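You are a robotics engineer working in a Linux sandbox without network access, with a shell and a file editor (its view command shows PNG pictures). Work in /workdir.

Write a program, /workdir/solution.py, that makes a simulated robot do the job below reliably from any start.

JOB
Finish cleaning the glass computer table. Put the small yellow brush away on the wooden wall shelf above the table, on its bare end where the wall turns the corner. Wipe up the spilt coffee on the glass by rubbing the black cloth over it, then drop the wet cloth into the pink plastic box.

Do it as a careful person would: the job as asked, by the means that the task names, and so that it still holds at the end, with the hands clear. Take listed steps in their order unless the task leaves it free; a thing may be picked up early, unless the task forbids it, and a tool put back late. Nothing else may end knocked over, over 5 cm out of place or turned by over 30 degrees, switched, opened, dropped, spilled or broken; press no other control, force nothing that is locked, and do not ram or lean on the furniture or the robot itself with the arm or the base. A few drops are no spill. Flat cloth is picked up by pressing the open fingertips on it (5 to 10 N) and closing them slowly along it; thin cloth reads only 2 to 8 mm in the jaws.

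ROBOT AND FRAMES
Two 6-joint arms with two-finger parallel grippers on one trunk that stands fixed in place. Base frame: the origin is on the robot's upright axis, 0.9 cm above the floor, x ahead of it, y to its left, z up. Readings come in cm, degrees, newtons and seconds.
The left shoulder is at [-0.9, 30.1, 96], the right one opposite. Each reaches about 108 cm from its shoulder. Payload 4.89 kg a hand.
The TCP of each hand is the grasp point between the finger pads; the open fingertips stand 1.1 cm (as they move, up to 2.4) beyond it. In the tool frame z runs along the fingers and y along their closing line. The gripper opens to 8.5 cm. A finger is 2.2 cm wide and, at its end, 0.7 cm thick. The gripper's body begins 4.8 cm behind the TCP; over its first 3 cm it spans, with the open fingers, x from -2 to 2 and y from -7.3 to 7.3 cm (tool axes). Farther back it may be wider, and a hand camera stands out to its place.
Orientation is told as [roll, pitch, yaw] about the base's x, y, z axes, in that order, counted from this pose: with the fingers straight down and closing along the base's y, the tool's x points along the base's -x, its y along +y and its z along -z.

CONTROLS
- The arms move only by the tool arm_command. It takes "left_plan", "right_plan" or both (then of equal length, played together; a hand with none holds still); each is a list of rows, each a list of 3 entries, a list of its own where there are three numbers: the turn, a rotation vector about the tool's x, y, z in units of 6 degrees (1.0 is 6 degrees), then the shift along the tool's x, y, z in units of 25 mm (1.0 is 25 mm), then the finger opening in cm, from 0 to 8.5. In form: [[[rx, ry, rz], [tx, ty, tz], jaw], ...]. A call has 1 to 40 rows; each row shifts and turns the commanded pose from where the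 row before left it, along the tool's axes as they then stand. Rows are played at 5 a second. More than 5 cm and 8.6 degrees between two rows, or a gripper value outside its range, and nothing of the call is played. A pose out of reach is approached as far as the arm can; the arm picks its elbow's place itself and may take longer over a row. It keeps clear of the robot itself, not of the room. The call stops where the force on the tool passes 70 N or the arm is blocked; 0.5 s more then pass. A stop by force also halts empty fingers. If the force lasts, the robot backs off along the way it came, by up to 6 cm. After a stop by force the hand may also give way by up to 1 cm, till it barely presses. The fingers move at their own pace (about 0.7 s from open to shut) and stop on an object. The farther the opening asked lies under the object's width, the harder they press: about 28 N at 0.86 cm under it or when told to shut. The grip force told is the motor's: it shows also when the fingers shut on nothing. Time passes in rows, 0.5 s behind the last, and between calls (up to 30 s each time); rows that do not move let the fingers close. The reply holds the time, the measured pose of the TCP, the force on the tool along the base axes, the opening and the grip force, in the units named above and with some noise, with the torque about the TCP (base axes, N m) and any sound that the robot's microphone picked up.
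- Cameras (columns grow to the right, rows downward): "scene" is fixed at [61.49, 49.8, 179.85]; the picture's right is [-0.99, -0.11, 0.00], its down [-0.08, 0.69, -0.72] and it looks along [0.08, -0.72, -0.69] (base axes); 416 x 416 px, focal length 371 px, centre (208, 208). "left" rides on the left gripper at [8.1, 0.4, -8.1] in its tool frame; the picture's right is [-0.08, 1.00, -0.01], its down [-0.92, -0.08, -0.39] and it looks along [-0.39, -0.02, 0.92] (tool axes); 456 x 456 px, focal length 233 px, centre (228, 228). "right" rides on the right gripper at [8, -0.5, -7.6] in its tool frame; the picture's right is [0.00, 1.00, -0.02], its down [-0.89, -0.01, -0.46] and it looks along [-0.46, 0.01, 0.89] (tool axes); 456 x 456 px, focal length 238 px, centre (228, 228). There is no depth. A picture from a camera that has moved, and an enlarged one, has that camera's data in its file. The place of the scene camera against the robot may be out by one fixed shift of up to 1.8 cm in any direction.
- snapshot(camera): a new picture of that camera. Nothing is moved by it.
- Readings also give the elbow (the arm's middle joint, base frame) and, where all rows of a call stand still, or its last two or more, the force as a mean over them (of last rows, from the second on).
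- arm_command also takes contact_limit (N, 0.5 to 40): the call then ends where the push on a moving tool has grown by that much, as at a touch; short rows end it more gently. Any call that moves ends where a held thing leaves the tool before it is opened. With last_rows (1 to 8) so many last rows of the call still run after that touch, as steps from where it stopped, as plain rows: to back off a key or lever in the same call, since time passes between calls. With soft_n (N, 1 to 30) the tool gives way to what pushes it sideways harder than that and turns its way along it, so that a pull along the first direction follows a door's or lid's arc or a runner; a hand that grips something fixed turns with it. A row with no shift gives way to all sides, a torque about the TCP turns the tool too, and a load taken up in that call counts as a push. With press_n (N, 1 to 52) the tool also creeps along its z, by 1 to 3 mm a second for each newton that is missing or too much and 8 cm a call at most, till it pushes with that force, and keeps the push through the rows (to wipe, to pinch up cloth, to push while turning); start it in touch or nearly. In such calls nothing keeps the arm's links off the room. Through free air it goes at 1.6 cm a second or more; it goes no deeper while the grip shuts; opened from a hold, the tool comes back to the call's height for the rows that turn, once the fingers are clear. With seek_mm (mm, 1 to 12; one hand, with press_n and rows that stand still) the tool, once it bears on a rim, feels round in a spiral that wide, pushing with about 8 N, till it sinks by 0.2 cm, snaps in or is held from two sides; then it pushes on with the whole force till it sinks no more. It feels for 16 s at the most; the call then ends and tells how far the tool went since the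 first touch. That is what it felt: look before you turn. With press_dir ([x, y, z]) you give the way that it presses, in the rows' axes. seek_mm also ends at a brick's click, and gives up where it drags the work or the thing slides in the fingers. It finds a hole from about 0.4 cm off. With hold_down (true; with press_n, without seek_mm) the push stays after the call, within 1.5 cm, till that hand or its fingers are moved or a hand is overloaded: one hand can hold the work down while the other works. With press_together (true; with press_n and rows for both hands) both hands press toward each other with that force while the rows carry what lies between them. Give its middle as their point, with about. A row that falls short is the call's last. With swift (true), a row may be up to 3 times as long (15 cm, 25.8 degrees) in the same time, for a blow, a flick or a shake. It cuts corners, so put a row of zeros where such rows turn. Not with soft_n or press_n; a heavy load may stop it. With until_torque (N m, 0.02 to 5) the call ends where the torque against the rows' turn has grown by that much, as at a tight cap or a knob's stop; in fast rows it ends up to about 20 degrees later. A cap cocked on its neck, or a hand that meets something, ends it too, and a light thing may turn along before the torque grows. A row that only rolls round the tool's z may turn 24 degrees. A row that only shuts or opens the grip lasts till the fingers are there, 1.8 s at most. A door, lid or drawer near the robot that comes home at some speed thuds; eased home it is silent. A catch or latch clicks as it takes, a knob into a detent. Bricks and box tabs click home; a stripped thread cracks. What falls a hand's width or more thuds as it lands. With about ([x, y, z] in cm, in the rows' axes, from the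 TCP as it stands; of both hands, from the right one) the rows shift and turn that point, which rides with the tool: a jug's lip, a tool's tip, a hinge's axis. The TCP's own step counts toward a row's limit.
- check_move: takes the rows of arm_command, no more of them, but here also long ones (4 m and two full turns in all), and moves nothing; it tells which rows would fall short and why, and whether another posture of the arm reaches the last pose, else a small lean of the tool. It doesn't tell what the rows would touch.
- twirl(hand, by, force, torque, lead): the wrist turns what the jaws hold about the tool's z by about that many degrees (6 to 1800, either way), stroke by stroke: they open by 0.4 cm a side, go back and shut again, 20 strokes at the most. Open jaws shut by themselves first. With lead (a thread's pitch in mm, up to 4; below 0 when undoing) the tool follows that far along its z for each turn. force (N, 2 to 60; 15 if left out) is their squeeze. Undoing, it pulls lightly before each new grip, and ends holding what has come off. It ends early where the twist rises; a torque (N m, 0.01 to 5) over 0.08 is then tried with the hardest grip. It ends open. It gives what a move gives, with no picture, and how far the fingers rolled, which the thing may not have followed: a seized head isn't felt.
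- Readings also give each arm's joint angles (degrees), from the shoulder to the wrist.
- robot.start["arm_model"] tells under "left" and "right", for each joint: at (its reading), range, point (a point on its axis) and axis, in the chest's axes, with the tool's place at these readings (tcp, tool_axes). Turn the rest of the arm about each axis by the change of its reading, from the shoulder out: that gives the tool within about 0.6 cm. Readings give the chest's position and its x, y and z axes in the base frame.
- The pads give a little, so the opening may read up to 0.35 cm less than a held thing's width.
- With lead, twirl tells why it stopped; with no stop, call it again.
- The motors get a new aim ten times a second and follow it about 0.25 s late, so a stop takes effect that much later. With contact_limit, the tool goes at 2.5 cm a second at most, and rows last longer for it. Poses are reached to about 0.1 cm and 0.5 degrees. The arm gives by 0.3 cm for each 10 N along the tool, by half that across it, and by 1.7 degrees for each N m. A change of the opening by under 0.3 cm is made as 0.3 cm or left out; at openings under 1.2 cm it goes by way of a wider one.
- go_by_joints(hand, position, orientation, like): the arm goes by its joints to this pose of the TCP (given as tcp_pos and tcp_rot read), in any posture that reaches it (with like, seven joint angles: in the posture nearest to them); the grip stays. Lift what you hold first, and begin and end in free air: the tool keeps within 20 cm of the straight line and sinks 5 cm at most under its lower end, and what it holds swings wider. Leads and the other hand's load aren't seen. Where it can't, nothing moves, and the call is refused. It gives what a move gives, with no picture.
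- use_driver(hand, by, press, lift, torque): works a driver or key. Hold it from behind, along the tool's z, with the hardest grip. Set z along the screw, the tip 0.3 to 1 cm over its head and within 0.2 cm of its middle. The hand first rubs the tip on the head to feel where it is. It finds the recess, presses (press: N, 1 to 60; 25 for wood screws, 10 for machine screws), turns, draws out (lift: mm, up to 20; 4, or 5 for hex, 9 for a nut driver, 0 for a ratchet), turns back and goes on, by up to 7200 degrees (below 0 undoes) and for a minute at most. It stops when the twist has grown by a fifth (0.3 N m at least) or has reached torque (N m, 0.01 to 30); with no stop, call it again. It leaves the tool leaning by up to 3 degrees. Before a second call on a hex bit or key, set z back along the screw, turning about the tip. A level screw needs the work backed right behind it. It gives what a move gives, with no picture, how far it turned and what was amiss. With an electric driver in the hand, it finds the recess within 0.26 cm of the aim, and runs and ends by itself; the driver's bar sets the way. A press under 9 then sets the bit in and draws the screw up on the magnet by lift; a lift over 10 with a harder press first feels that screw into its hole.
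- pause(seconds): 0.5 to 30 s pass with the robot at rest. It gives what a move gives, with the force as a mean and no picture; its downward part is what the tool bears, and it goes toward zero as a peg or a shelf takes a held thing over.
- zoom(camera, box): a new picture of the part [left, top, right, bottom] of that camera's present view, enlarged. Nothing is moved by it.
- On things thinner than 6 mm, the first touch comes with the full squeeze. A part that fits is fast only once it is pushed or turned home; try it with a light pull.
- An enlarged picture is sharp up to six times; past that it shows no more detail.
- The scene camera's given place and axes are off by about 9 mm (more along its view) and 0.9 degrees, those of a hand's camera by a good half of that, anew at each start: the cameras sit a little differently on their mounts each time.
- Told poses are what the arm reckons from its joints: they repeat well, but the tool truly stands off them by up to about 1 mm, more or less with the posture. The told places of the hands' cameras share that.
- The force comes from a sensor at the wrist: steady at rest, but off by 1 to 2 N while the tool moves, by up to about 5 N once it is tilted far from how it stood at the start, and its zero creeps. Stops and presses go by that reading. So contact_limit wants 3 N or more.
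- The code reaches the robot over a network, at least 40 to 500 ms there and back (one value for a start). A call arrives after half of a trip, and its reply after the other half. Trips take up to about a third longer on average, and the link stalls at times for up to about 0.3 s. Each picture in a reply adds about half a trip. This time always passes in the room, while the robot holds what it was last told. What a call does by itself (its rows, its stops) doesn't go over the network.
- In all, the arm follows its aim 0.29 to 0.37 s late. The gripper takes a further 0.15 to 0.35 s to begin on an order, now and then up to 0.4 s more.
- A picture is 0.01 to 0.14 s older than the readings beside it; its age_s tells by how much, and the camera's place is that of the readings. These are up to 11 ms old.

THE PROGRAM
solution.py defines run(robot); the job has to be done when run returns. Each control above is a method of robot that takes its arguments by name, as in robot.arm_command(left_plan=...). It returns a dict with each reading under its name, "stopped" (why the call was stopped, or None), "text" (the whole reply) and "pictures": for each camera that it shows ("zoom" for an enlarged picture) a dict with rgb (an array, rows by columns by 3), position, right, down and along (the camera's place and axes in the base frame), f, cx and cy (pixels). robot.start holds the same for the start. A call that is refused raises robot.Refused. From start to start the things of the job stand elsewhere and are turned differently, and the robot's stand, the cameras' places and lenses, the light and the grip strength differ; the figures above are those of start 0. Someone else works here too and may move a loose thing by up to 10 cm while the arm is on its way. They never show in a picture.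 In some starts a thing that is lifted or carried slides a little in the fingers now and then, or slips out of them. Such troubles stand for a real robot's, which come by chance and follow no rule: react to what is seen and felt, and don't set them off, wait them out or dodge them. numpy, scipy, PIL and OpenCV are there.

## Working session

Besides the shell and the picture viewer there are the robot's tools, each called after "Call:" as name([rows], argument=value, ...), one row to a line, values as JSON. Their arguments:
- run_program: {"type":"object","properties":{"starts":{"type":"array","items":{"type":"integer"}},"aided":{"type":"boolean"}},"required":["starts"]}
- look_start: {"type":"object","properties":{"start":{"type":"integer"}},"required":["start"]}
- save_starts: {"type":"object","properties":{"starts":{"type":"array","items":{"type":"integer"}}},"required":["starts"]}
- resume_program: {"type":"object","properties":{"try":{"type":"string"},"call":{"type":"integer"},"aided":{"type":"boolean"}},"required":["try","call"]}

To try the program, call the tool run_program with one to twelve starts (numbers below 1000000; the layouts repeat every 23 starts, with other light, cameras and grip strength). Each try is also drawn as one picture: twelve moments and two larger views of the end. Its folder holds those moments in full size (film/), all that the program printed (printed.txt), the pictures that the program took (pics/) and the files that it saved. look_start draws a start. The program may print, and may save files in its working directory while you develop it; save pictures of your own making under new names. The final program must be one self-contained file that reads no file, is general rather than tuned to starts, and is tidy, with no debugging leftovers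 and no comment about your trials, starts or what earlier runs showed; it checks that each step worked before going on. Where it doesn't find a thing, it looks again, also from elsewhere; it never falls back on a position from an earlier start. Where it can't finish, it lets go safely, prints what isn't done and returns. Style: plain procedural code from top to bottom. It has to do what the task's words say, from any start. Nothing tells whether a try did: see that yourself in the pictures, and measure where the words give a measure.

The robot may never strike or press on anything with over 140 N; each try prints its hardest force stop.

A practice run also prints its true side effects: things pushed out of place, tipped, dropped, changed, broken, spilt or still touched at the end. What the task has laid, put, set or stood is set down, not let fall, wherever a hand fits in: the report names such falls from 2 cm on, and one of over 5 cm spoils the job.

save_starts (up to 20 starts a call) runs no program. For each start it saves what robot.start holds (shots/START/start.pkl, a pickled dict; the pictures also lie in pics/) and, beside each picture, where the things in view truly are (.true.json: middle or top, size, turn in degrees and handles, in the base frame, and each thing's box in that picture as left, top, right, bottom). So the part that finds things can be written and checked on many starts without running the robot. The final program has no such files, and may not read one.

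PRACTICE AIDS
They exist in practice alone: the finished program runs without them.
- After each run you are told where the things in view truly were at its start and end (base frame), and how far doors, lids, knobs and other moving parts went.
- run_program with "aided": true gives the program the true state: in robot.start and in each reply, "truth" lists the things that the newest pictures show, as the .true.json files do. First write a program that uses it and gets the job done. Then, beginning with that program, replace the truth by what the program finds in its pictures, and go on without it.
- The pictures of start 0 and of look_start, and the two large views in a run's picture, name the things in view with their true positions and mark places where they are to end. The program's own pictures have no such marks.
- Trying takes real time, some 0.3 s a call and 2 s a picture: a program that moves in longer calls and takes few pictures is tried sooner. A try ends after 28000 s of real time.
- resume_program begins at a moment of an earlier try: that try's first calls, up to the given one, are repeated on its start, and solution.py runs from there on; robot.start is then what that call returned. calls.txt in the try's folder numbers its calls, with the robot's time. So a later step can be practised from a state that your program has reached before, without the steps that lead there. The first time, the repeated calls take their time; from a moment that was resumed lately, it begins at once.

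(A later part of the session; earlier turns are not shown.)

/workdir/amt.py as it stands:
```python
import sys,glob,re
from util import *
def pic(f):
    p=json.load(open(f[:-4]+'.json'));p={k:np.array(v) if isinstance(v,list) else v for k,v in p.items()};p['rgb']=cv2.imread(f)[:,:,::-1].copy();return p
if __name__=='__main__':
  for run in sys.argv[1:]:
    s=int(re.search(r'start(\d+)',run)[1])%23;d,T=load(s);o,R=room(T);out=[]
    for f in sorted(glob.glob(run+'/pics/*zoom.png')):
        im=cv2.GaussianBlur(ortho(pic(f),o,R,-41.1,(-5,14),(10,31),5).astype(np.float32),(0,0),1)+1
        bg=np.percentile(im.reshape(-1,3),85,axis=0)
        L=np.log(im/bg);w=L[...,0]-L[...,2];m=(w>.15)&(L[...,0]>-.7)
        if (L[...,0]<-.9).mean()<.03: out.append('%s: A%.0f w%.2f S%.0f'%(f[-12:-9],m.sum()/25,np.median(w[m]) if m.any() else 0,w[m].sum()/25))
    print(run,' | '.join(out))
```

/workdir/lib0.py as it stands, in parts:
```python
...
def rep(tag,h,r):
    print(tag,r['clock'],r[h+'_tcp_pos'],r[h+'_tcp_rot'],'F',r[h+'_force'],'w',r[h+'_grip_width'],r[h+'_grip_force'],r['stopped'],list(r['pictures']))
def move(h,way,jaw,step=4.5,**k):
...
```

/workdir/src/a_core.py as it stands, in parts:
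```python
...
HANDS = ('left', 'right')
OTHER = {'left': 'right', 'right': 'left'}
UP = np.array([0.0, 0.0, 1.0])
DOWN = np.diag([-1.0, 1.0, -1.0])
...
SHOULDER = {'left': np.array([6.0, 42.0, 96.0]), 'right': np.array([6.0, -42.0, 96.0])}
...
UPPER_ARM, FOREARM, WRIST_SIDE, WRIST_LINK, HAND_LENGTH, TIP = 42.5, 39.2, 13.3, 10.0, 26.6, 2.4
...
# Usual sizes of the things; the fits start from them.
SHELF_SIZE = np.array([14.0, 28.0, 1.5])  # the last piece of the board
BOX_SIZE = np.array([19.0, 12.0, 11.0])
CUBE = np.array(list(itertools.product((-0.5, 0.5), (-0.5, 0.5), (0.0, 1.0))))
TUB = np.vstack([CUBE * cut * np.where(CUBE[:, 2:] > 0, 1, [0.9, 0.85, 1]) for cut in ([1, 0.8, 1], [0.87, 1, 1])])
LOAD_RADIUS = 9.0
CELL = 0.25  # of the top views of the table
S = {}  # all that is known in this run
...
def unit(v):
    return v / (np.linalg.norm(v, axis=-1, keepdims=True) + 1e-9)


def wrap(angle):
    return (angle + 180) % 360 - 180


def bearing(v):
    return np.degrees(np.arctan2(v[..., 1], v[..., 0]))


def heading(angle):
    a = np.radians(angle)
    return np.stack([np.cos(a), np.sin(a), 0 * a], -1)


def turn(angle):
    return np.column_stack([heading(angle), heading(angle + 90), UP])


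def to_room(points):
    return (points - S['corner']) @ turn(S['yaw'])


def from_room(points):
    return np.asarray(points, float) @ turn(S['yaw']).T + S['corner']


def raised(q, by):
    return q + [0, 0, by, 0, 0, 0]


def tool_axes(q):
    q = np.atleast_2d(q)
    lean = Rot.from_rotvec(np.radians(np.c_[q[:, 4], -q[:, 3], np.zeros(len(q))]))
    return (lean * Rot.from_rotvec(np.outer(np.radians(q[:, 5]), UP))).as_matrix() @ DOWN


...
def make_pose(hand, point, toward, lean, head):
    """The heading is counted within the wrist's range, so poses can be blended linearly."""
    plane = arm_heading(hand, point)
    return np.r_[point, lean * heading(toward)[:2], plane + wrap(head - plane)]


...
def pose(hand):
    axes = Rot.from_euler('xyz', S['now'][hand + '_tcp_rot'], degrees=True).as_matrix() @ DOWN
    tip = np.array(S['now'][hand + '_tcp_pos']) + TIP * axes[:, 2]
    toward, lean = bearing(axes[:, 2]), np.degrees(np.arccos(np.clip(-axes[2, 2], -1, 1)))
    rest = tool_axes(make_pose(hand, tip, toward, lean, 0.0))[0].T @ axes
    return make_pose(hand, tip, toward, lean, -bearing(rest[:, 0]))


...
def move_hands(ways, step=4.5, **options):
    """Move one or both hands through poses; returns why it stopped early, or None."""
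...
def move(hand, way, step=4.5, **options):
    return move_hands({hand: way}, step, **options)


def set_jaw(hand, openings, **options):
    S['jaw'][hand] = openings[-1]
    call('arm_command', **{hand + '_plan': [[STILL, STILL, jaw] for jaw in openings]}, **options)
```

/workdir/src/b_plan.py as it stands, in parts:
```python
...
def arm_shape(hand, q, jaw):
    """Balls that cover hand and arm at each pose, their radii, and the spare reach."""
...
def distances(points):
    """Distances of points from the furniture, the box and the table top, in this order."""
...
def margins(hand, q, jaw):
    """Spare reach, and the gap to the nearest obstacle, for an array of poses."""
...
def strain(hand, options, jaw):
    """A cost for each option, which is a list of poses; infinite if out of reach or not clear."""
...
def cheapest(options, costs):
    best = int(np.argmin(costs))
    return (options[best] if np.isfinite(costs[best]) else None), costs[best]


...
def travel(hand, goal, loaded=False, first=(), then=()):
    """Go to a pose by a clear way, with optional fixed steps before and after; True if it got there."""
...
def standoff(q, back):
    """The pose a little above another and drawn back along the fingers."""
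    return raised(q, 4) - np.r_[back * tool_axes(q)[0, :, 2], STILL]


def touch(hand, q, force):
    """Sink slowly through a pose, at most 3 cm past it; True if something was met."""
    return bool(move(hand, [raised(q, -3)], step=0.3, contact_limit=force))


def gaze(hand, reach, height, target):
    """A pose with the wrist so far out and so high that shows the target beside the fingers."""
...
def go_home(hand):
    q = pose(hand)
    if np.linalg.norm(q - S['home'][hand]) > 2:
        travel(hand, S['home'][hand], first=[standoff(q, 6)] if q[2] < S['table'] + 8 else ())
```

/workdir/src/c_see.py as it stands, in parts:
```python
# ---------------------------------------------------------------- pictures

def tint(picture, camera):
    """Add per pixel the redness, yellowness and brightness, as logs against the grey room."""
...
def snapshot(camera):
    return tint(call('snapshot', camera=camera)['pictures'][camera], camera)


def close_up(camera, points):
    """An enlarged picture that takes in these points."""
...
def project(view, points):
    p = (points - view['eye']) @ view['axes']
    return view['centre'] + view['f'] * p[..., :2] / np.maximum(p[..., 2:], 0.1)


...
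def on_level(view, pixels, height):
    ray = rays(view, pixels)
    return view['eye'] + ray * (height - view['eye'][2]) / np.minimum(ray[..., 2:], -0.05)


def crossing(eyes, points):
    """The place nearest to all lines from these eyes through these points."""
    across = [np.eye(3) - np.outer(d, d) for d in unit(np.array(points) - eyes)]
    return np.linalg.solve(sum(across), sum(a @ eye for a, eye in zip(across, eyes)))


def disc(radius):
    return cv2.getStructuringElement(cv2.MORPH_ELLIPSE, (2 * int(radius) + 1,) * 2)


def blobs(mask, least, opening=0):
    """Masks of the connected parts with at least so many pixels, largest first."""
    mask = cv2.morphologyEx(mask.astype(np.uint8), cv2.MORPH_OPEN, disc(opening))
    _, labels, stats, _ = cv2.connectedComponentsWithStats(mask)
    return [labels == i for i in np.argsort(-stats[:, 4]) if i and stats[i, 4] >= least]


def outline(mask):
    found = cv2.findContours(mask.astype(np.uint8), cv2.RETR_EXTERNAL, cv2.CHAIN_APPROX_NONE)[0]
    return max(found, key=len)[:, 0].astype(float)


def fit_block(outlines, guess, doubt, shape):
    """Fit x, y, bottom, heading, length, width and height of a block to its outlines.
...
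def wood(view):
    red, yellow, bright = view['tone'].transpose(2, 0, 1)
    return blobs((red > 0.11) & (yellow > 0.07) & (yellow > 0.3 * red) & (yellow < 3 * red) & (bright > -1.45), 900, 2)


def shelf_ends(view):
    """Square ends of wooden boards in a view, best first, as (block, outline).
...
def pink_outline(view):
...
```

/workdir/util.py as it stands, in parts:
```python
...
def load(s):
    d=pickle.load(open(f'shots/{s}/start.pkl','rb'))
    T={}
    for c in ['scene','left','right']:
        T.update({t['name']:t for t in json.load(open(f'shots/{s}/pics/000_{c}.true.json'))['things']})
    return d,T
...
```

```bash
cd /workdir/src; sed -i 's/\[14.0, 28.0, 1.5\]/[13.5, 27.5, 1.3]/' a_core.py; cat > d_table.py <<'E'
def fit_shelf(height=None):
    """Set the room frame from the shelf's outlines, and from its height once that was felt."""
    guess, doubt = S['board'].copy(), np.array([30, 30, 30, 10, 3, 0.7, 0.3])
    if height is not None:
        guess[2], doubt[[2, 6]] = height - guess[6], 0.05
    block, _ = fit_block(S['board outlines'], guess, doubt, CUBE)
    corner = block[:3] + turn(block[3]) @ (block[4:] * [-0.5, 0.5, 1])
    S.update(corner=corner * [1, 1, 0], yaw=block[3], depth=block[5], shelf=corner[2])


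def find_room(views):
    """Find the box and the shelf's bare end, each in two views at least; True if both were found."""
    pink = [(view, pixels) for view in views if (pixels := pink_outline(view)) is not None]
    if len(pink) < 2:
        return False
    box = crossing([view['eye'] for view, _ in pink], [on_level(view, pixels.mean(0), 0) for view, pixels in pink])
    ends = [(view, pixels, block) for view in views for block, pixels in shelf_ends(view)
            if np.all((box - block[:3]) @ turn(block[3]) * [1, 1, -1] > 5)]
    groups = [[b for b in ends if np.linalg.norm((a[2] - b[2])[:3]) < 14 and abs(wrap(a[2][3] - b[2][3])) < 10]
              for a in ends]
    agreed = max(groups, key=len, default=[])
    if len(agreed) < 2:
        return False
    S.update({'board': agreed[0][2], 'board outlines': [end[:2] for end in agreed]})
    fit_shelf()
    S['box'] = fit_block(pink, np.r_[box - 5 * UP, S['yaw'], BOX_SIZE], np.array([30, 30, 30, 30, 1, 0.7, 0.7]), TUB)[0]
    S['table'] = S['box'][2]
    return True


def find_box(view):
    """The box from one view, standing on the table; None unless it shows whole."""
    pixels = pink_outline(view)
    if pixels is None:
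        return None
    middle = on_level(view, pixels.mean(0), S['table'] + S['box'][6] / 2)
    guess = np.r_[middle[:2], S['table'], S['box'][3:]]
    box, off = fit_block([(view, pixels)], guess, np.array([30, 30, 0.1, 10, 0.3, 0.3, 0.3]), TUB)
    note('box', view['camera'], box, off)
    return box if off < 0.55 else None


# ---------------------------------------------------------------- finding things on the table

def grid():
    x, y = np.meshgrid(np.arange(-8, 56, CELL), np.arange(-14, 52, CELL), indexing='ij')
    return from_room(np.dstack([x, y, np.full_like(x, S['table'])]))


def table_view(camera):
    box = S['box'][:3] + (CUBE * (S['box'][4:] + 4)) @ turn(S['box'][3]).T
    return close_up(camera, np.vstack([grid()[16:-16:8, 16::8].reshape(-1, 3), box]))


def top_view(view):
    """Redness, yellowness and brightness over the table's grid."""
    pixels = project(view, grid()).astype(np.float32)
    return cv2.remap(view['tone'], pixels[..., 0], pixels[..., 1], cv2.INTER_LINEAR).transpose(2, 0, 1)


def behind(eye, points, balls, radii):
    """Which of the points these balls hide from an eye."""
    reach = np.linalg.norm(balls - eye, axis=1)
    seen = reach > radii + 1
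    cone = np.sqrt(1 - (radii[seen] / reach[seen]) ** 2)
    return (unit(points - eye) @ unit(balls[seen] - eye).T > cone).any(-1)


def behind_arms(view, points):
    shapes = [arm_shape(hand, pose(hand)[None], S['jaw'][hand]) for hand in HANDS]
    return np.any([behind(view['eye'], points, balls[0], radii + 0.7) for balls, radii, _ in shapes], axis=0)


def widened(mask, by):
    return cv2.dilate(mask.astype(np.uint8), disc(by / CELL)) > 0


def find_brush(view, height=None):
    """The middle of the yellow handle and its heading, if it lies at this height or on the table."""
    height = S['table'] if height is None else height
    red, yellow, bright = view['tone'].transpose(2, 0, 1)
    for blob in blobs((yellow + 0.25 * np.minimum(bright, 0) > 0.2) & (np.abs(red) < 0.45 * yellow), 60, 1)[:6]:
        points = on_level(view, np.argwhere(blob)[:, ::-1], height + 0.6)
        spread, directions = np.linalg.eigh(np.cov(points[:, :2].T))
        width, length = np.sqrt(12 * spread)
        angle = bearing(directions[:, 1])
        along = (points - points.mean(0)) @ heading(angle)
        middle = points.mean(0) + heading(angle) * (along.min() + along.max()) / 2 - 0.6 * UP
        if 6 < length < 18 and 0.5 < width < 3 and np.all(np.abs(to_room(middle)[:2] - [25, 12]) < 42):
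            return np.r_[middle, angle]
    return None


def find_spill(view):
    """The points of the puddle: a round patch of brown that shows whole."""
    red, yellow, _ = top_view(view)
    for blob in blobs((red > 0.1) & (yellow > 0.15) & (yellow < 3 * red), 12 / CELL ** 2, 3):
        rim = outline(blob)
        whole = rim.min() > 0 and np.all(rim.max(0) < np.array(blob.shape[::-1]) - 1)
        if whole and blob.sum() * CELL ** 2 < 200 and len(rim) ** 2 < 18 * blob.sum():
            return grid()[blob]
    return None


def dark_patches(view):
    _, yellow, bright = top_view(view)
    bright = cv2.blur(bright, (3, 3)) - np.clip(np.percentile(bright, 70), -0.2, 0.2)
    return (bright < -1.02) & (cv2.blur(yellow, (5, 5)) < 0.15) & ~behind_arms(view, grid())


def find_cloth(view):
    """The points of the cloth: the widest dark patch that isn't one of the other things."""
    dark = dark_patches(view) & ~S['clutter'] & (to_room(grid())[..., 0] > S['edge'])
    patches = blobs(cv2.morphologyEx(dark.astype(np.uint8), cv2.MORPH_CLOSE, disc(2)), 22 / CELL ** 2, 1.8 / CELL)
    patches = [grid()[patch] for patch in patches]
    apart = [np.linalg.norm(patch.mean(0) - S['cloth'].mean(0)) for patch in patches]
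    scores = [min(len(patch) * CELL ** 2, 170) ** 0.5 - far / 3 for patch, far in zip(patches, apart)]
    return patches[int(np.argmax(scores))] if patches else None


def brownness(view):
    red, yellow, bright = top_view(view)
    near = np.linalg.norm(grid() - S['spill'].mean(0), axis=-1) < 18
    brown = red + yellow - np.median((red + yellow)[near & (bright > -0.6)])
    return np.where(near & (bright > -1.1 - brown / 2) & (yellow > 0.3 * red), brown, 0).astype(np.float32)


def find_coffee(view):
    """The points where the glass is browner than what shows through it."""
    wet = (brownness(view) > S['plain'][view['camera']] + 0.11) & ~behind_arms(view, grid())
    return grid()[sum(blobs(wet, 0.4 / CELL ** 2), np.zeros(wet.shape)) > 0]


def holds_cloth(hand):
    """Whether the hand's own camera sees something dark all round and under the fingertips."""
    view, q = snapshot(hand), pose(hand)
    sides = np.outer(np.linspace(-1.5, 1.5, 7), tool_axes(q)[0, :, 1])
    points = np.vstack([q[:3] + sides - depth * UP for depth in (1.5, 2.5, 3.5)])
    u, v = np.clip(project(view, points), 0, len(view['tone']) - 1).astype(int).T
    note('holds', np.percentile(view['tone'][v, u, 2], [10, 50, 90]), S['now'][hand + '_grip_width'])
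    return np.mean(view['tone'][v, u, 2] < -0.9) > 0.6


def lookout(hand, short):
    """A pose above the arm's work, so far short of the table's middle, that shows the table."""
    middle = from_room([20, 20, S['table']])
    out = (middle - SHOULDER[hand]) * [1, 1, 0]
    return gaze(hand, unit(out) * np.clip(np.linalg.norm(out) - short, 27, 102 - short), S['table'] + 76, middle)


def search(finder):
    """Look for a thing on the table from one place after another; None if it shows nowhere."""
    for hand in sorted(HANDS, key=lambda hand: pose(hand)[2]):
        go_home(hand)
    for camera, short in (('left', 0), ('right', 0), ('left', 38), ('right', 38), ('scene', 0)):
        if short:
            travel(camera, lookout(camera, short))
        found = finder(table_view(camera))
        if short:
            go_home(camera)
        if found is not None:
            return found
    return None


def free_spots(angle, half_length, margin):
    """Places on the bare table where a thing of this heading and length has room."""
    p = to_room(grid())
    free = (p[..., 0] > S['edge']) & (p[..., 0] < to_room(S['spill'])[:, 0].max() + 8) & ~S['clutter']
    free &= (p[..., 1] > to_room(S['spill'])[:, 1].max()) & (p[..., 1] < to_room(S['box'][:3])[1])
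    free &= distances(grid())[1] > 2
    room = cv2.distanceTransform(free.astype(np.uint8), cv2.DIST_L2, 3) * CELL
    steps = np.outer(np.linspace(-half_length, half_length, 7) / CELL, heading(angle - S['yaw'])[:2]).astype(int)
    room = np.min([np.roll(room, step, (0, 1)) for step in steps], axis=0)
    return grid()[::8, ::8][room[::8, ::8] > margin]


E
cat > e_job.py <<'E'
# ---------------------------------------------------------------- looking round

def survey_room():
    """Turn the hand cameras to where the fixed camera shows wood and pink, and find shelf and box."""
    views = {camera: tint(picture, camera) for camera, picture in S['robot'].start['pictures'].items()}
    for hand in HANDS:
        S['lens'][hand] = (views[hand]['eye'] - pose(hand)[:3]) @ tool_axes(pose(hand))[0]
    scene, board, box = views['scene'], np.array([70.0, 0, 115]), np.array([90.0, 0, 80])
    if boards := wood(scene):
        edge = on_level(scene, outline(boards[0]), board[2])
        board = edge[np.argmin(np.linalg.norm(edge[:, :2], axis=1))]
    if (pixels := pink_outline(scene)) is not None:
        box = on_level(scene, pixels.mean(0), box[2])
    targets = {'left': (board + box) / 2, 'right': 0.8 * board + 0.2 * box}
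    out = {hand: (pose(hand)[:3] - SHOULDER[hand]) * [1, 1, 0] for hand in HANDS}
    out = {hand: unit(v) * min(np.linalg.norm(v), 42) for hand, v in out.items()}
    for pan in (0, -25, 25, -55, 55):
        move_hands({hand: [gaze(hand, out[hand], 168, turn(pan) @ targets[hand])] for hand in HANDS})
        if find_room([snapshot('right'), snapshot('left'), scene]):
            return True
    return False


def survey_table():
    """From the hands' lookouts, find the spill, the table's height and near edge, and the cloth."""
    S['home'] = {hand: lookout(hand, 55) for hand in HANDS}
    move_hands({hand: [S['home'][hand]] for hand in HANDS})
    views = [table_view(hand) for hand in HANDS]
    spills = [find_spill(view) for view in views]
    if all(spill is not None for spill in spills):
        height = crossing([view['eye'] for view in views], [spill.mean(0) for spill in spills])[2]
        if abs(height - S['table']) < 8:
            S['table'] = 0.7 * height + 0.3 * S['table']
    return read_table(views)


def read_table(views):
    """Note what lies on the table in the lookouts' pictures; False if the spill is found nowhere."""
    spills = [spill for view in views if (spill := find_spill(view)) is not None] or [search(find_spill)]
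    if spills[0] is None:
        return False
    S['spill'] = spills[0] - spills[0].mean(0) + np.mean([spill.mean(0) for spill in spills], axis=0)
    boxes = [box for view in views if (box := find_box(view)) is not None]
    S['box'] = np.mean(boxes, axis=0) if boxes else S['box']

    p, middle = to_room(grid()), to_room(S['spill'].mean(0))
    brightness = np.max([top_view(view)[2] for view in views], axis=0)
    frame = np.median(brightness[:, np.abs(p[0, :, 1] - middle[1] - 10) < 15], axis=1) < -0.4
    S['edge'] = p[np.argmax(frame | (p[:, 0, 0] > middle[0] - 8)), 0, 0]

    S.setdefault('cloth', S['spill'])
    S['clutter'] = np.zeros(brightness.shape, bool)
    cloths = [cloth for view in views if (cloth := find_cloth(view)) is not None]
    S['cloth'] = min(cloths, key=lambda cloth: np.linalg.norm(cloth.mean(0) - S['cloth'].mean(0)), default=S['cloth'])
    away = np.linalg.norm(grid() - S['cloth'].mean(0), axis=-1) > 11
    S['clutter'] = widened(np.any([dark_patches(view) for view in views], axis=0), 1) & away & (p[..., 0] > middle[0] + 10)
    for view in views:
        brown = brownness(view)
        brown[np.linalg.norm(grid() - S['spill'].mean(0), axis=-1) < np.ptp(S['spill'], axis=0).max() / 2 + 2] = 0
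        S['plain'][view['camera']] = cv2.dilate(np.maximum(cv2.blur(brown, (3, 3)), 0), disc(2))
    return True


# ---------------------------------------------------------------- the brush

def setting_down(hand, spots, angles, lean, costs=0):
    """The best pose in which a hand that leans so can lay the brush on one of these spots."""
    poses = [make_pose(hand, spot, angle, lean, angle) for spot, angle in zip(spots, angles)]
    return cheapest(poses, costs + strain(hand, [[q, raised(q, 8)] for q in poses], BRUSH_JAW))


def on_shelf(hand, lean):
    shifts, angles = np.array(list(itertools.product((0, 1.5, 3), range(0, 360, 15)))).T
    spots = from_room([[S['depth'] / 2 - shift, -S['depth'] / 2, S['shelf']] for shift in shifts])
    return setting_down(hand, spots, angles, lean, shifts / 2)


def for_other_hand(hand, lean):
    """The best pose for laying the brush on the table where the other hand can take it."""
    places = [(spot, angle) for angle in S['yaw'] + np.arange(0, 360, 30) for spot in free_spots(angle, 7, 4)
              if np.any(np.abs((S['cloth'][::7] - spot) @ turn(angle))[:, :2] > [10, 4], axis=1).all()]
    if not places:
        return None, np.inf
    other = OTHER[hand]
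    takes = [[make_pose(other, spot, angle + flip, tilt, angle + flip)]
             for spot, angle in places for flip in (0, 180) for tilt in (0, 20)]
    spare = margins(other, np.array(takes), BRUSH_JAW)[0][:, 0]
    costs = (strain(other, takes, BRUSH_JAW) + np.maximum(5 - spare, 0)).reshape(-1, 4).min(1)
    return setting_down(hand, *zip(*places), lean, costs)


def brush_grip(hand, brush, laying):
    """The best pose for taking the brush such that it can be laid down level again, and its cost."""
    options = list(itertools.product((0, -1.5, 1.5, -3, 3), (brush[3], brush[3] + 180), range(-35, 36, 5)))
    poses = [make_pose(hand, brush[:3] + along * heading(brush[3]), angle, lean, angle) for along, angle, lean in options]
    costs = strain(hand, [[q, standoff(q, 10)] for q in poses], BRUSH_JAW)
    for i, (along, angle, _) in enumerate(options):
        under = np.abs((S['cloth'] - poses[i][:3]) @ turn(angle))[:, :2] < [2, BRUSH_JAW / 2 + 1.2]
        costs[i] += along ** 2 / 5 + 2 * under.all(1).any()
    for i in np.argsort(costs)[:4]:
        if np.isfinite(costs[i]) and np.isfinite(more := laying(hand, options[i][2])[1]):
            return poses[i], costs[i] + more
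    return None, np.inf


def take_brush(hand, brush, laying):
    """Hover, look again, feel for the table and grip. Gives the fingertips' height over it, or None."""
    S['jaw'][hand] = BRUSH_JAW
    grip = brush_grip(hand, brush, laying)[0]
    for _ in range(4):
        if grip is None or not travel(hand, standoff(grip, 10)):
            return None
        brush, aimed = find_brush(snapshot(hand)), grip
        note('brush', brush)
        if brush is None:
            return None
        grip = brush_grip(hand, brush, laying)[0]
        if grip is not None and np.linalg.norm((grip - aimed)[:3]) < 3.5 and abs(grip[5] - aimed[5]) < 12:
            break
    else:
        return None
    if move(hand, [raised(grip, 4)]) or not touch(hand, raised(grip, -1), 4):
        return None
    felt = pose(hand)[2] - finger_drop(grip, BRUSH_JAW)
    note('table', S['table'], felt, S['now'][hand + '_force'])
    S['table'] = S['box'][2] = felt
    move(hand, [np.r_[grip[:2], pose(hand)[2] + 0.6, grip[3:]]])
    set_jaw(hand, [2.5, 1.5, 0, 0, 0])
    note('grip', pose(hand), S['now'][hand + '_grip_width'], S['now'][hand + '_force'])
    return pose(hand)[2] - felt if holds_brush(hand) else None


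def finger_drop(q, jaw):
    """How far the lowest edge of the fingers lies under a pose's point."""
    lean = np.radians(np.linalg.norm(q[3:5]))
    return 1.1 * np.sin(lean) - 1.3 * (jaw / 8.5) ** 2 * np.cos(lean)


def holds_brush(hand):
    return 0.5 < S['now'][hand + '_grip_width'] < 3


def let_go(hand, jaw):
    set_jaw(hand, [min(2, jaw), jaw, jaw])
    move(hand, [raised(pose(hand), 2), standoff(pose(hand), 6)])


def lay_brush(hand, goal, over):
    """Carry the brush to a pose and set it down by touch. Gives the height it lies at, or None."""
    arrived = travel(hand, raised(goal, 9), True, first=[standoff(pose(hand), 5)], then=[raised(goal, 4.5)])
    note('carried', arrived, S['now']['stopped'], S['now'][hand + '_grip_width'])
    if not (arrived and holds_brush(hand) and touch(hand, goal, 7) and holds_brush(hand)):
        return None
    height = pose(hand)[2] - over
    note('laid', pose(hand), height, S['shelf'], S['now'][hand + '_force'])
    let_go(hand, BRUSH_JAW)
    return height


def brush_is_shelved():
    """Look at the shelf's bare end from above, with the nearer hand and else the fixed camera."""
    middle = from_room([S['depth'] / 2, -S['depth'] / 2, S['shelf']])
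    hand = min(HANDS, key=lambda hand: np.linalg.norm(middle - SHOULDER[hand]))
    travel(hand, gaze(hand, 33 * unit((middle - SHOULDER[hand]) * [1, 1, 0]), S['shelf'] + 44, middle))
    for camera in (hand, 'scene'):
        brush = find_brush(close_up(camera, middle + CUBE * [36, 36, 0]), S['shelf'])
        note('shelved', brush)
        if brush is not None:
            return np.abs((brush[:3] - middle) @ turn(S['yaw'])).max() < S['depth'] / 2 - 3
    return False


def put_brush_away():
    for _ in range(7):
        brush = search(find_brush)
        if brush is None:
            return brush_is_shelved()
        plans = [(brush_grip(hand, brush, on_shelf)[1], hand, on_shelf) for hand in HANDS]
        if min(plan[0] for plan in plans) > 7:
            plans += [(brush_grip(hand, brush, for_other_hand)[1] + 3, hand, for_other_hand)
                      for hand in HANDS if on_shelf(OTHER[hand], 0)[0] is not None]
        cost, hand, laying = min(plans, key=lambda plan: plan[0])
        note('plan', brush, [(round(float(p[0]), 1), p[1]) for p in plans])
        if not np.isfinite(cost):
            return False
        over = take_brush(hand, brush, laying)
        if over is None:
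            set_jaw(hand, [BRUSH_JAW] * 2)
            continue
        taken = pose(hand)
        goal = laying(hand, taken[3:5] @ heading(taken[5])[:2])[0]
        height = None if goal is None else lay_brush(hand, goal, over)
        if height is None and holds_brush(hand):
            lay_brush(hand, taken, over)
        elif height is not None and laying is on_shelf:
            if abs(height - S['shelf']) < 3:
                fit_shelf(height)
            if brush_is_shelved():
                return True
    return False


# ---------------------------------------------------------------- the cloth

def cloth_pinch(hand, spot):
    """The best pose for pinching cloth at a spot, with both fingertips level, and its cost."""
    ahead = bearing(spot - SHOULDER[hand])
    poses = [make_pose(hand, spot, ahead + angle, lean, ahead + angle)
             for angle in range(-45, 46, 15) for lean in range(0, 36, 5)]
    liking = [abs(np.linalg.norm(q[3:5]) - 25) / 8 for q in poses]
    return cheapest(poses, liking + strain(hand, [[q, standoff(q, 14)] for q in poses], CLOTH_JAW))


def take_cloth(hand):
    """Hover, look again, press the open fingertips on the cloth, close them and lift; True if it came."""
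    S['jaw'][hand] = CLOTH_JAW
    for _ in range(4):
        aimed = S['cloth'].mean(0)
        pinch = cloth_pinch(hand, aimed)[0]
        if pinch is None or not travel(hand, standoff(pinch, 14)):
            return False
        cloth = find_cloth(snapshot(hand))
        if cloth is None:
            return False
        S['cloth'] = cloth
        note('cloth', aimed, cloth.mean(0), len(cloth) / 16)
        if np.linalg.norm(cloth.mean(0) - aimed) < 3:
            break
    pinch = cloth_pinch(hand, S['cloth'].mean(0))[0]
    if pinch is None or move(hand, [raised(pinch, 3)]) or not touch(hand, pinch, 4):
        return False
    set_jaw(hand, [CLOTH_JAW, CLOTH_JAW, CLOTH_JAW - 1, 2.5, 0], press_n=6)
    note('pinch', pose(hand), S['now'][hand + '_grip_width'], S['now'][hand + '_force'])
    move(hand, [raised(pinch, 7), raised(standoff(pinch, 3), 7)], step=3)
    return holds_cloth(hand)


def lay_cloth(hand):
    """Lay the held cloth on the bare table, if possible where the other hand can take it."""
    spots = free_spots(0, 0, 7)[::3]
    costs = [cloth_pinch(hand, spot)[1] + min(cloth_pinch(OTHER[hand], spot)[1], 30)
             + np.linalg.norm(spot - spots.mean(0)) / 3 for spot in spots]
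    spot = cheapest(spots, costs)[0] if len(spots) else None
    goal = cloth_pinch(hand, S['cloth'].mean(0) if spot is None else spot)[0]
    if goal is not None and travel(hand, raised(standoff(goal, 3), 7), True, then=[raised(goal, 3)]):
        touch(hand, goal, 4)
        let_go(hand, CLOTH_JAW + 1)
        S['cloth'] = goal[None, :3]


def fetch_cloth(hand):
    """Get the cloth from the table into a hand, passed on by the other one if need be."""
    for _ in range(5):
        cloth = search(find_cloth)
        if cloth is None:
            return False
        S['cloth'] = cloth
        if cloth_pinch(hand, cloth.mean(0))[0] is not None:
            if take_cloth(hand):
                return True
        elif take_cloth(OTHER[hand]):
            lay_cloth(OTHER[hand])
    return False


def rubbing(hand, coffee):
    """The best to-and-fro strokes over the main part of the coffee, as poses, and their cost."""
    near = np.linalg.norm(coffee[::3, None] - coffee, axis=-1) < 6.5
    coffee = coffee[near[np.argmax(near.sum(1))]]
    ahead = bearing(coffee.mean(0) - SHOULDER[hand])
    corners = np.array([[0, 0], [1, 1], [1, -1], [-1, 1], [-1, -1]])
    options, costs = [], []
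    for (angle, dislike), past in itertools.product(((90, 0), (60, 0.7), (30, 2)), (3, 1)):
        p = coffee @ turn(S['yaw'] + angle)
        middle = turn(S['yaw'] + angle) @ (p.min(0) + p.max(0)) / 2 + 0.3 * UP
        half = np.maximum(np.ptp(p, axis=0)[:2] / 2, [5, 4]) + [past, -2]
        for toward, lean, roll in itertools.product(range(-90, 61, 15), range(15, 56, 5), (0, 45, -45, 90, -90)):
            q = make_pose(hand, middle, ahead + toward, lean, ahead + toward + roll)
            for swing in (0, 1.5):  # degrees of lean for each cm, which spares the arm the way
                sides = half[:, None] * turn(S['yaw'] + angle).T[:2]
                options.append((q, np.c_[sides, swing * sides]))
                costs.append(dislike + 3 - past + swing + abs(roll) / 60)
    best, cost = cheapest(options, costs + strain(hand, [q + corners @ sides for q, sides in options], 0))
    if best is None:
        return None, cost
    note('rub', hand, cost, to_room(best[0][:3]), best[0][3:], best[1][0])
    return [best[0] + np.array([(-1) ** (i + 1), np.sin(i / 2)]) @ best[1] for i in range(STROKES)], cost


def out_of_sight(hand):
    """A pose over the table from which arm and cloth hide least of the spill from the other hand."""
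    eye = pose(OTHER[hand])[:3] + tool_axes(pose(OTHER[hand]))[0] @ S['lens'][OTHER[hand]]
    area = S['spill'].mean(0) + np.vstack([r * heading(np.arange(0, 360, 30.0)) for r in (3, 6, 9, 12)])
    spots = from_room([[x, y, S['table'] + z] for x in S['edge'] + np.arange(6, 22, 5) for y in range(-10, 36, 5) for z in (14, 22)])
    now = pose(hand)
    poses = [np.r_[spot, now[3:5] * share, now[5]] for spot in spots for share in (1, 0.5, 0)]
    balls, radii, _ = arm_shape(hand, np.array(poses), 0)
    hiding = [behind(eye, area, np.vstack([b, q[:3] - 4 * UP]), np.r_[radii + 1, 7]).mean() for b, q in zip(balls, poses)]
    p = np.array(poses)[:, :3]
    crowding = np.maximum(LOAD_RADIUS + 2 - np.min(distances(p), axis=0), 0) + np.linalg.norm(p - from_room([18, 26, S['table']]), axis=1) / 8
    return cheapest(poses, 60 * np.array(hiding) + crowding + strain(hand, [[q] for q in poses], 0) / 2)[0]


def rub(hand, strokes):
    """Set the cloth on the glass and run the strokes with a light, even push."""
    if not travel(hand, raised(standoff(strokes[0], 4), 2), True, then=[raised(strokes[0], 2)]):
        return
    offset = np.clip(S['now'][hand + '_force'][2], -4, 4)
    if touch(hand, raised(strokes[0], 1.5), 4):
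        for i in range(0, len(strokes), 8):
            down = (-UP @ tool_axes(pose(hand))[0]).tolist()
            if move(hand, strokes[i:i + 8], step=4.7, press_n=float(8 + offset), press_dir=down):
                break
        note('rubbed', S['now']['stopped'], pose(hand)[2] - S['table'], S['now'][hand + '_force'], offset)


def wipe(hand):
    """Rub and look in turn until no coffee shows."""
    coffee, holding = S['spill'], False
    for _ in range(12):
        strokes = rubbing(hand, coffee)[0]
        if strokes is None and rubbing(OTHER[hand], coffee)[0] is not None:
            if holding:
                lay_cloth(hand)
            hand, holding = OTHER[hand], False
            continue
        if strokes is None or not (holding or fetch_cloth(hand)):
            break
        rub(hand, strokes)
        aside = out_of_sight(hand)
        if aside is not None:
            travel(hand, aside, True, first=[standoff(pose(hand), 4)])
        holding = holds_cloth(hand)
        if not holding:
            go_home(hand)
        left = find_coffee(close_up(OTHER[hand], S['spill'].mean(0) + 19 * heading(np.arange(0, 360, 30.0))))
        note('left', len(left) / 16, to_room(left.mean(0)) if len(left) else None, to_room(pose(hand)[:3]))
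        if len(left):
            coffee = left
        elif holding:
            return True, hand
    return False, hand


def over_box(hand):
    """The best pose for letting the cloth go in the box's mouth, and its cost."""
    box, poses, costs = S['box'], [], []
    ahead = bearing(box[:3] - SHOULDER[hand])
    axis = ahead + wrap(2 * (box[3] - ahead)) / 2
    for short, height, toward, lean, twist in itertools.product(
            (1, 2.5, 4), (-2, 1, 4), range(-30, 31, 15), range(0, 61, 5), (0, -25, 25, -60, 60)):
        poses.append(make_pose(hand, box[:3] - short * heading(axis) + (box[6] + height) * UP, ahead + toward, lean, axis + twist))
        costs.append(short ** 2 / 4 + height / 2 + abs(twist) / 20)
    return cheapest(poses, costs + strain(hand, [[q, raised(q, 10)] for q in poses], 3) / 2)


def box_cloth(hand):
    holding = holds_cloth(hand)
    for _ in range(5):
        if over_box(hand)[1] > over_box(OTHER[hand])[1] + 5:
            if holding:
                lay_cloth(hand)
            hand, holding = OTHER[hand], False
        if not (holding or fetch_cloth(hand)):
            return False
        goal = over_box(hand)[0]
        note('drop', goal)
        travel(hand, raised(goal, 12), True)
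        close_up('scene', goal[:3] + (CUBE - UP / 2) * 32)
        find_box(snapshot(hand)); find_box(table_view(OTHER[hand]))
        move(hand, [goal], step=1.5)
        close_up('scene', goal[:3] + (CUBE - UP / 2) * 32)
        set_jaw(hand, [2, 4, 4])
        move(hand, [raised(standoff(goal, 6), 8)])
        snapshot(hand)
        go_home(hand)
        close_up('scene', goal[:3] + (CUBE - UP / 2) * 32)
        return True


BRUSH_JAW, CLOTH_JAW, STROKES = 3.8, 5.0, 32


def note(*a):
    print('%.0f' % S['now']['clock'], *[np.round(x, 1).tolist() if isinstance(x, np.ndarray) else round(float(x), 2) if isinstance(x, float) else x for x in a])


def run(robot):
    S.clear()
    S.update(robot=robot, now=robot.start, grey={}, lens={}, plain={}, jaw={hand: 8.5 for hand in HANDS})
    if not (survey_room() and survey_table()):
        return print('Not done: the shelf, the box or the spill was not found.')
    if not put_brush_away():
        return print('Not done: brush')
    for hand in HANDS:
        go_home(hand)
    read_table([table_view(hand) for hand in HANDS])
    hand = min(HANDS, key=lambda hand: rubbing(hand, S['spill'])[1] + (5 if over_box(hand)[0] is None else 0))
    clean, hand = wipe(hand)
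    box_cloth(hand)
E
cat > ../build.sh <<'E'
cd /workdir/src; cat a_core.py b_plan.py c_see.py d_table.py e_job.py > ../solution.py
E
cd ..; sh build.sh; python3 --version; cat > t13.py <<'E'
from amt import *
import time
np.set_printoptions(precision=1,suppress=True,linewidth=170)
exec(open('solution.py').read())
def note(*a): pass
def setpose(h,q):
    A=tool_axes(q)[0];S['now'][h+'_tcp_pos']=q[:3]-TIP*A[:,2];S['now'][h+'_tcp_rot']=Rot.from_matrix(A@DOWN).as_euler('xyz',degrees=True)
for r in sorted(glob.glob('runs/011_*')):
    T,P,lens=pickle.load(open(r+'/info.pkl','rb'));o,R=room(T);S.clear();S.update(grey={},lens=lens,now={},plain={},jaw={h:8.5 for h in HANDS},depth=27.5,shelf=o[2])
    S['yaw']=bearing(R[:,0]);S['corner']=(o+R@[-15,13,0])*[1,1,0];S['table']=t=o[2]-41.1;V=[]
    b=T['pink plastic box'];S['box']=B=np.r_[b['centre'][:2],S['table'],b['yaw']+90,b['size'][1],b['size'][0]-.3,b['size'][2]-.3]
    for h,f in zip(HANDS,sorted(glob.glob(r+'/pics/*zoom.png'))):
        tint(pic(r+f'/pics/000_{h}.png'),h);V.append(tint(pic(f),h));setpose(h,P[h])
    t0=time.time();sp=[find_spill(v) for v in V]
    z=crossing([v['eye'] for v in V],[s.mean(0) for s in sp])[2]-t if all(s is not None for s in sp) else 99
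    bx=[find_box(v) is not None for v in V]
    ok=read_table(V);br=T['small yellow brush'];BR=[find_brush(v) for v in V]
    print(r[-2:],'dz%.1f'%z,'edge%.1f'%S['edge'],'box',bx,(S['box']-B)[[0,1,3]],'cloth',[((c.mean(0)-T['black cleaning cloth']['centre'])[:2].round(1).tolist(),len(c)//16) for c in map(find_cloth,V)],'brush',[None if x is None else np.r_[((x[:3]-br['centre'])@turn(br['yaw']))[:2],wrap(2*(x[3]-br['yaw']))/2].round(1).tolist() for x in BR],'%.1fs'%(time.time()-t0))
E
python3 t13.py
```

```text
Python 3.13.15
46 dz0.2 edge2.2 box [True, False] [ 0.4 -0.9 -0.7] cloth [([0.0, -0.6], 181), ([-0.3, 0.4], 177)] brush [[-0.4, 0.4, -0.6], [0.6, -0.0, -0.7]] 0.3s
48 dz-0.9 edge3.2 box [True, True] [ 0.9 -0.4 -0.4] cloth [([1.3, -0.6], 184), ([1.3, -0.7], 188)] brush [[0.9, 0.7, 0.4], [1.0, 0.2, 0.3]] 0.2s
50 dz0.1 edge2.8 box [False, False] [0. 0. 0.] cloth [([0.7, -0.2], 188), ([1.2, 0.3], 180)] brush [[0.4, -0.0, -0.7], [1.5, 0.2, 0.1]] 0.2s
51 dz0.8 edge2.3 box [True, False] [-0.8 -1.4 -1.5] cloth [([-0.9, -1.4], 192), ([-0.6, 0.0], 172)] brush [[0.9, -0.7, -0.6], [0.2, -1.0, -0.0]] 0.2s
53 dz1.3 edge2.8 box [True, True] [ 1.1 -0.2  0.5] cloth [([1.1, -1.3], 185), ([1.1, 0.2], 180)] brush [[-0.3, -0.9, 0.8], [0.4, -0.4, 0.8]] 0.2s
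59 dz99.0 edge2.5 box [True, True] [ 1.4 -0.1  2.1] cloth [([1.3, -0.7], 181), ([0.8, -0.3], 186)] brush [[-0.9, 0.6, -0.4], [-0.6, 0.6, -0.6]] 0.2s
60 dz99.0 edge2.5 box [True, True] [0.7 1.2 1.5] cloth [([1.1, 0.4], 190), ([-0.2, 0.9], 179)] brush [[-0.7, 0.7, -0.0], [-1.0, -0.4, -0.2]] 0.3s
62 dz1.0 edge1.8 box [True, True] [-0.6  0.5  1.2] cloth [([0.6, -0.6], 182), ([-0.9, 0.8], 169)] brush [[0.3, 0.3, 0.5], [-0.1, -1.1, 1.2]] 0.3s
63 dz0.3 edge1.5 box [False, True] [ 0.7  0.  -1.4] cloth [([1.1, -0.7], 183), ([1.7, -0.6], 118)] brush [None, None] 0.3s
64 dz-1.5 edge2.0 box [True, True] [0.  0.1 0.5] cloth [([-0.5, 0.2], 171), ([0.5, -0.4], 173)] brush [[0.3, 0.0, -0.5], [0.3, -0.4, 1.2]] 0.2s
65 dz0.1 edge1.7 box [True, True] [0.3 0.3 0.4] cloth [([1.0, 0.1], 178), ([0.1, 0.5], 162)] brush [[-0.5, 0.6, -0.4], [-0.3, 0.0, -0.0]] 0.3s
68 dz1.2 edge2.7 box [True, True] [ 0.1 -0.4  0.5] cloth [([1.4, -1.5], 189), ([-0.8, 0.1], 177)] brush [[1.5, 0.1, 0.1], [-0.7, -0.9, 0.1]] 0.3s
```

```bash
cd /workdir; cat > t14.py <<'E'
from amt import *
np.set_printoptions(precision=2,suppress=True,linewidth=200)
exec(open('solution.py').read())
for r in sorted(glob.glob('runs/011_*')):
    T,P,lens=pickle.load(open(r+'/info.pkl','rb'));o,R=room(T);S.clear();S.update(grey={})
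    for h,f in zip(HANDS,sorted(glob.glob(r+'/pics/*zoom.png'))):
        tint(pic(r+f'/pics/000_{h}.png'),h);v=tint(pic(f),h);out=[]
        for P,k in ((T['small yellow brush']['centre'],1),(o+R@[4.5,20.5,-41.1],8),(o+R@[7.4,36.4,-41],12),(o+R@[-3,28,-41],5),(o+R@[-9,22,-41],5)):
            x,y=project(v,np.array(P)).astype(int)
            if k==1:
                W=v['tone'][y-9:y+10,x-9:x+10].reshape(-1,3);out.append(np.median(W[np.argsort(-W[:,1])[:50]],axis=0))
            else: out.append(np.median(v['tone'][y-k:y+k,x-k:x+k].reshape(-1,3),axis=0))
        print(r[-2:],h[0],S['grey'][h],*out)
E
python3 t14.py
```

```text
46 l [-0.08 -0.16  4.46] [0.06 0.88 0.09] [ 0.3   0.59 -0.74] [-0.04  0.02 -1.41] [-0.1   0.21 -0.08] [-0.06  0.11 -0.93]
46 r [-0.08 -0.08  4.41] [0.04 0.57 0.09] [ 0.23  0.52 -0.75] [-0.03 -0.01 -1.11] [-0.07  0.01  0.36] [-0.09  0.03 -0.52]
48 l [-0.05 -0.07  4.52] [ 0.1   0.52 -0.04] [ 0.35  0.42 -0.84] [-0.01 -0.09 -1.44] [ 0.03 -0.02  0.02] [ 0.02 -0.06 -0.91]
48 r [-0.06 -0.04  4.52] [ 0.12  0.52 -0.18] [ 0.32  0.44 -1.03] [ 0.05 -0.09 -1.26] [ 0.01 -0.08  0.09] [ 0.03 -0.08 -0.69]
50 l [-0.09 -0.08  4.67] [ 0.07  0.67 -0.08] [ 0.39  0.55 -0.73] [-0.01 -0.03 -1.29] [-0.05  0.09  0.08] [-0.05  0.06 -0.85]
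50 r [-0.07 -0.02  4.78] [ 0.04  0.5  -0.43] [ 0.28  0.46 -0.99] [-0.01 -0.09 -1.25] [-0.13 -0.02  0.11] [-0.09 -0.05 -0.68]
51 l [-0.08 -0.04  4.66] [ 0.07  0.65 -0.08] [ 0.27  0.37 -0.63] [ 0.03 -0.01 -1.37] [-0.05  0.03  0.04] [-0.06  0.07 -0.87]
51 r [-0.08 -0.15  4.52] [ 0.02  0.67 -0.06] [ 0.17  0.43 -0.89] [-0.02  0.06 -1.34] [-0.1   0.07 -0.06] [-0.1   0.13 -0.73]
53 l [-0.05 -0.09  4.41] [0.01 0.5  0.2 ] [ 0.34  0.46 -0.79] [-0.06 -0.04 -1.32] [-0.06  0.1   0.03] [-0.1   0.02 -0.84]
53 r [-0.21 -0.06  4.51] [0.13 0.51 0.03] [ 0.4   0.44 -1.09] [ 0.07 -0.09 -1.28] [-0.02  0.02  0.06] [ 0.03 -0.03 -0.68]
59 l [-0.2  -0.03  4.68] [ 0.12  0.47 -0.08] [ 0.42  0.72 -0.91] [ 0.09 -0.08 -1.51] [ 0.03  0.09 -0.12] [ 0.02  0.   -1.03]
59 r [-0.15 -0.11  4.72] [ 0.03  0.57 -0.23] [ 0.26  0.72 -0.96] [-0.01  0.03 -1.23] [-0.14  0.09  0.28] [-0.1   0.08 -0.69]
60 l [-0.05 -0.06  4.62] [ 0.09  0.65 -0.09] [ 0.25  0.52 -0.73] [ 0.02 -0.03 -1.46] [-0.03  0.08  0.04] [-0.05  0.04 -0.99]
60 r [-0.05 -0.16  4.72] [ 0.04  0.53 -0.21] [ 0.15  0.58 -0.93] [-0.03  0.05 -1.35] [-0.07  0.05  0.09] [-0.11  0.11 -0.78]
62 l [-0.12 -0.08  4.78] [ 0.15  0.65 -0.14] [ 0.41  0.41 -0.78] [ 0.09 -0.06 -1.47] [ 0.02  0.1  -0.13] [ 0.06  0.01 -0.98]
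62 r [-0.07 -0.1   4.68] [0.12 0.49 0.  ] [ 0.35  0.44 -1.02] [ 0.07  0.01 -1.34] [-0.03  0.03  0.14] [ 0.    0.07 -0.75]
63 l [-0.19  0.01  4.64] [0.24 0.45 0.02] [ 0.59  0.32 -0.87] [ 0.14 -0.17 -1.28] [ 0.07 -0.06 -0.31] [ 0.13 -0.12 -0.88]
63 r [-0.14 -0.02  4.63] [ 0.21  0.41 -0.23] [ 0.53  0.38 -1.19] [ 0.14 -0.13 -1.27] [ 0.02 -0.08 -0.04] [ 0.1  -0.1  -0.79]
64 l [-0.02 -0.16  4.48] [0.02 0.72 0.12] [ 0.25  0.59 -0.56] [-0.03  0.02 -1.22] [-0.06  0.06  0.33] [-0.07  0.08 -0.76]
64 r [-0.02 -0.11  4.62] [ 0.02  0.64 -0.2 ] [ 0.2   0.54 -0.86] [-0.01 -0.01 -1.21] [-0.07 -0.02  0.1 ] [-0.1   0.03 -0.68]
65 l [-0.06 -0.06  4.59] [ 0.14  0.75 -0.18] [ 0.4   0.49 -0.92] [ 0.09 -0.05 -1.53] [ 0.    0.11 -0.13] [ 0.03  0.02 -0.99]
65 r [-0.08 -0.09  4.65] [ 0.13  0.61 -0.09] [ 0.34  0.52 -1.05] [ 0.09  0.01 -1.29] [0.01 0.07 0.03] [ 0.02  0.04 -0.69]
68 l [-0.04 -0.14  4.43] [0.09 0.64 0.09] [ 0.37  0.75 -0.57] [ 0.01 -0.06 -1.3 ] [-0.02  0.08  0.22] [-0.07  0.03 -0.83]
68 r [-0.01 -0.14  4.48] [ 0.06  0.62 -0.22] [ 0.3   0.78 -1.05] [ 0.   -0.05 -1.46] [-0.04 -0.03 -0.07] [-0.09  0.   -0.86]
```

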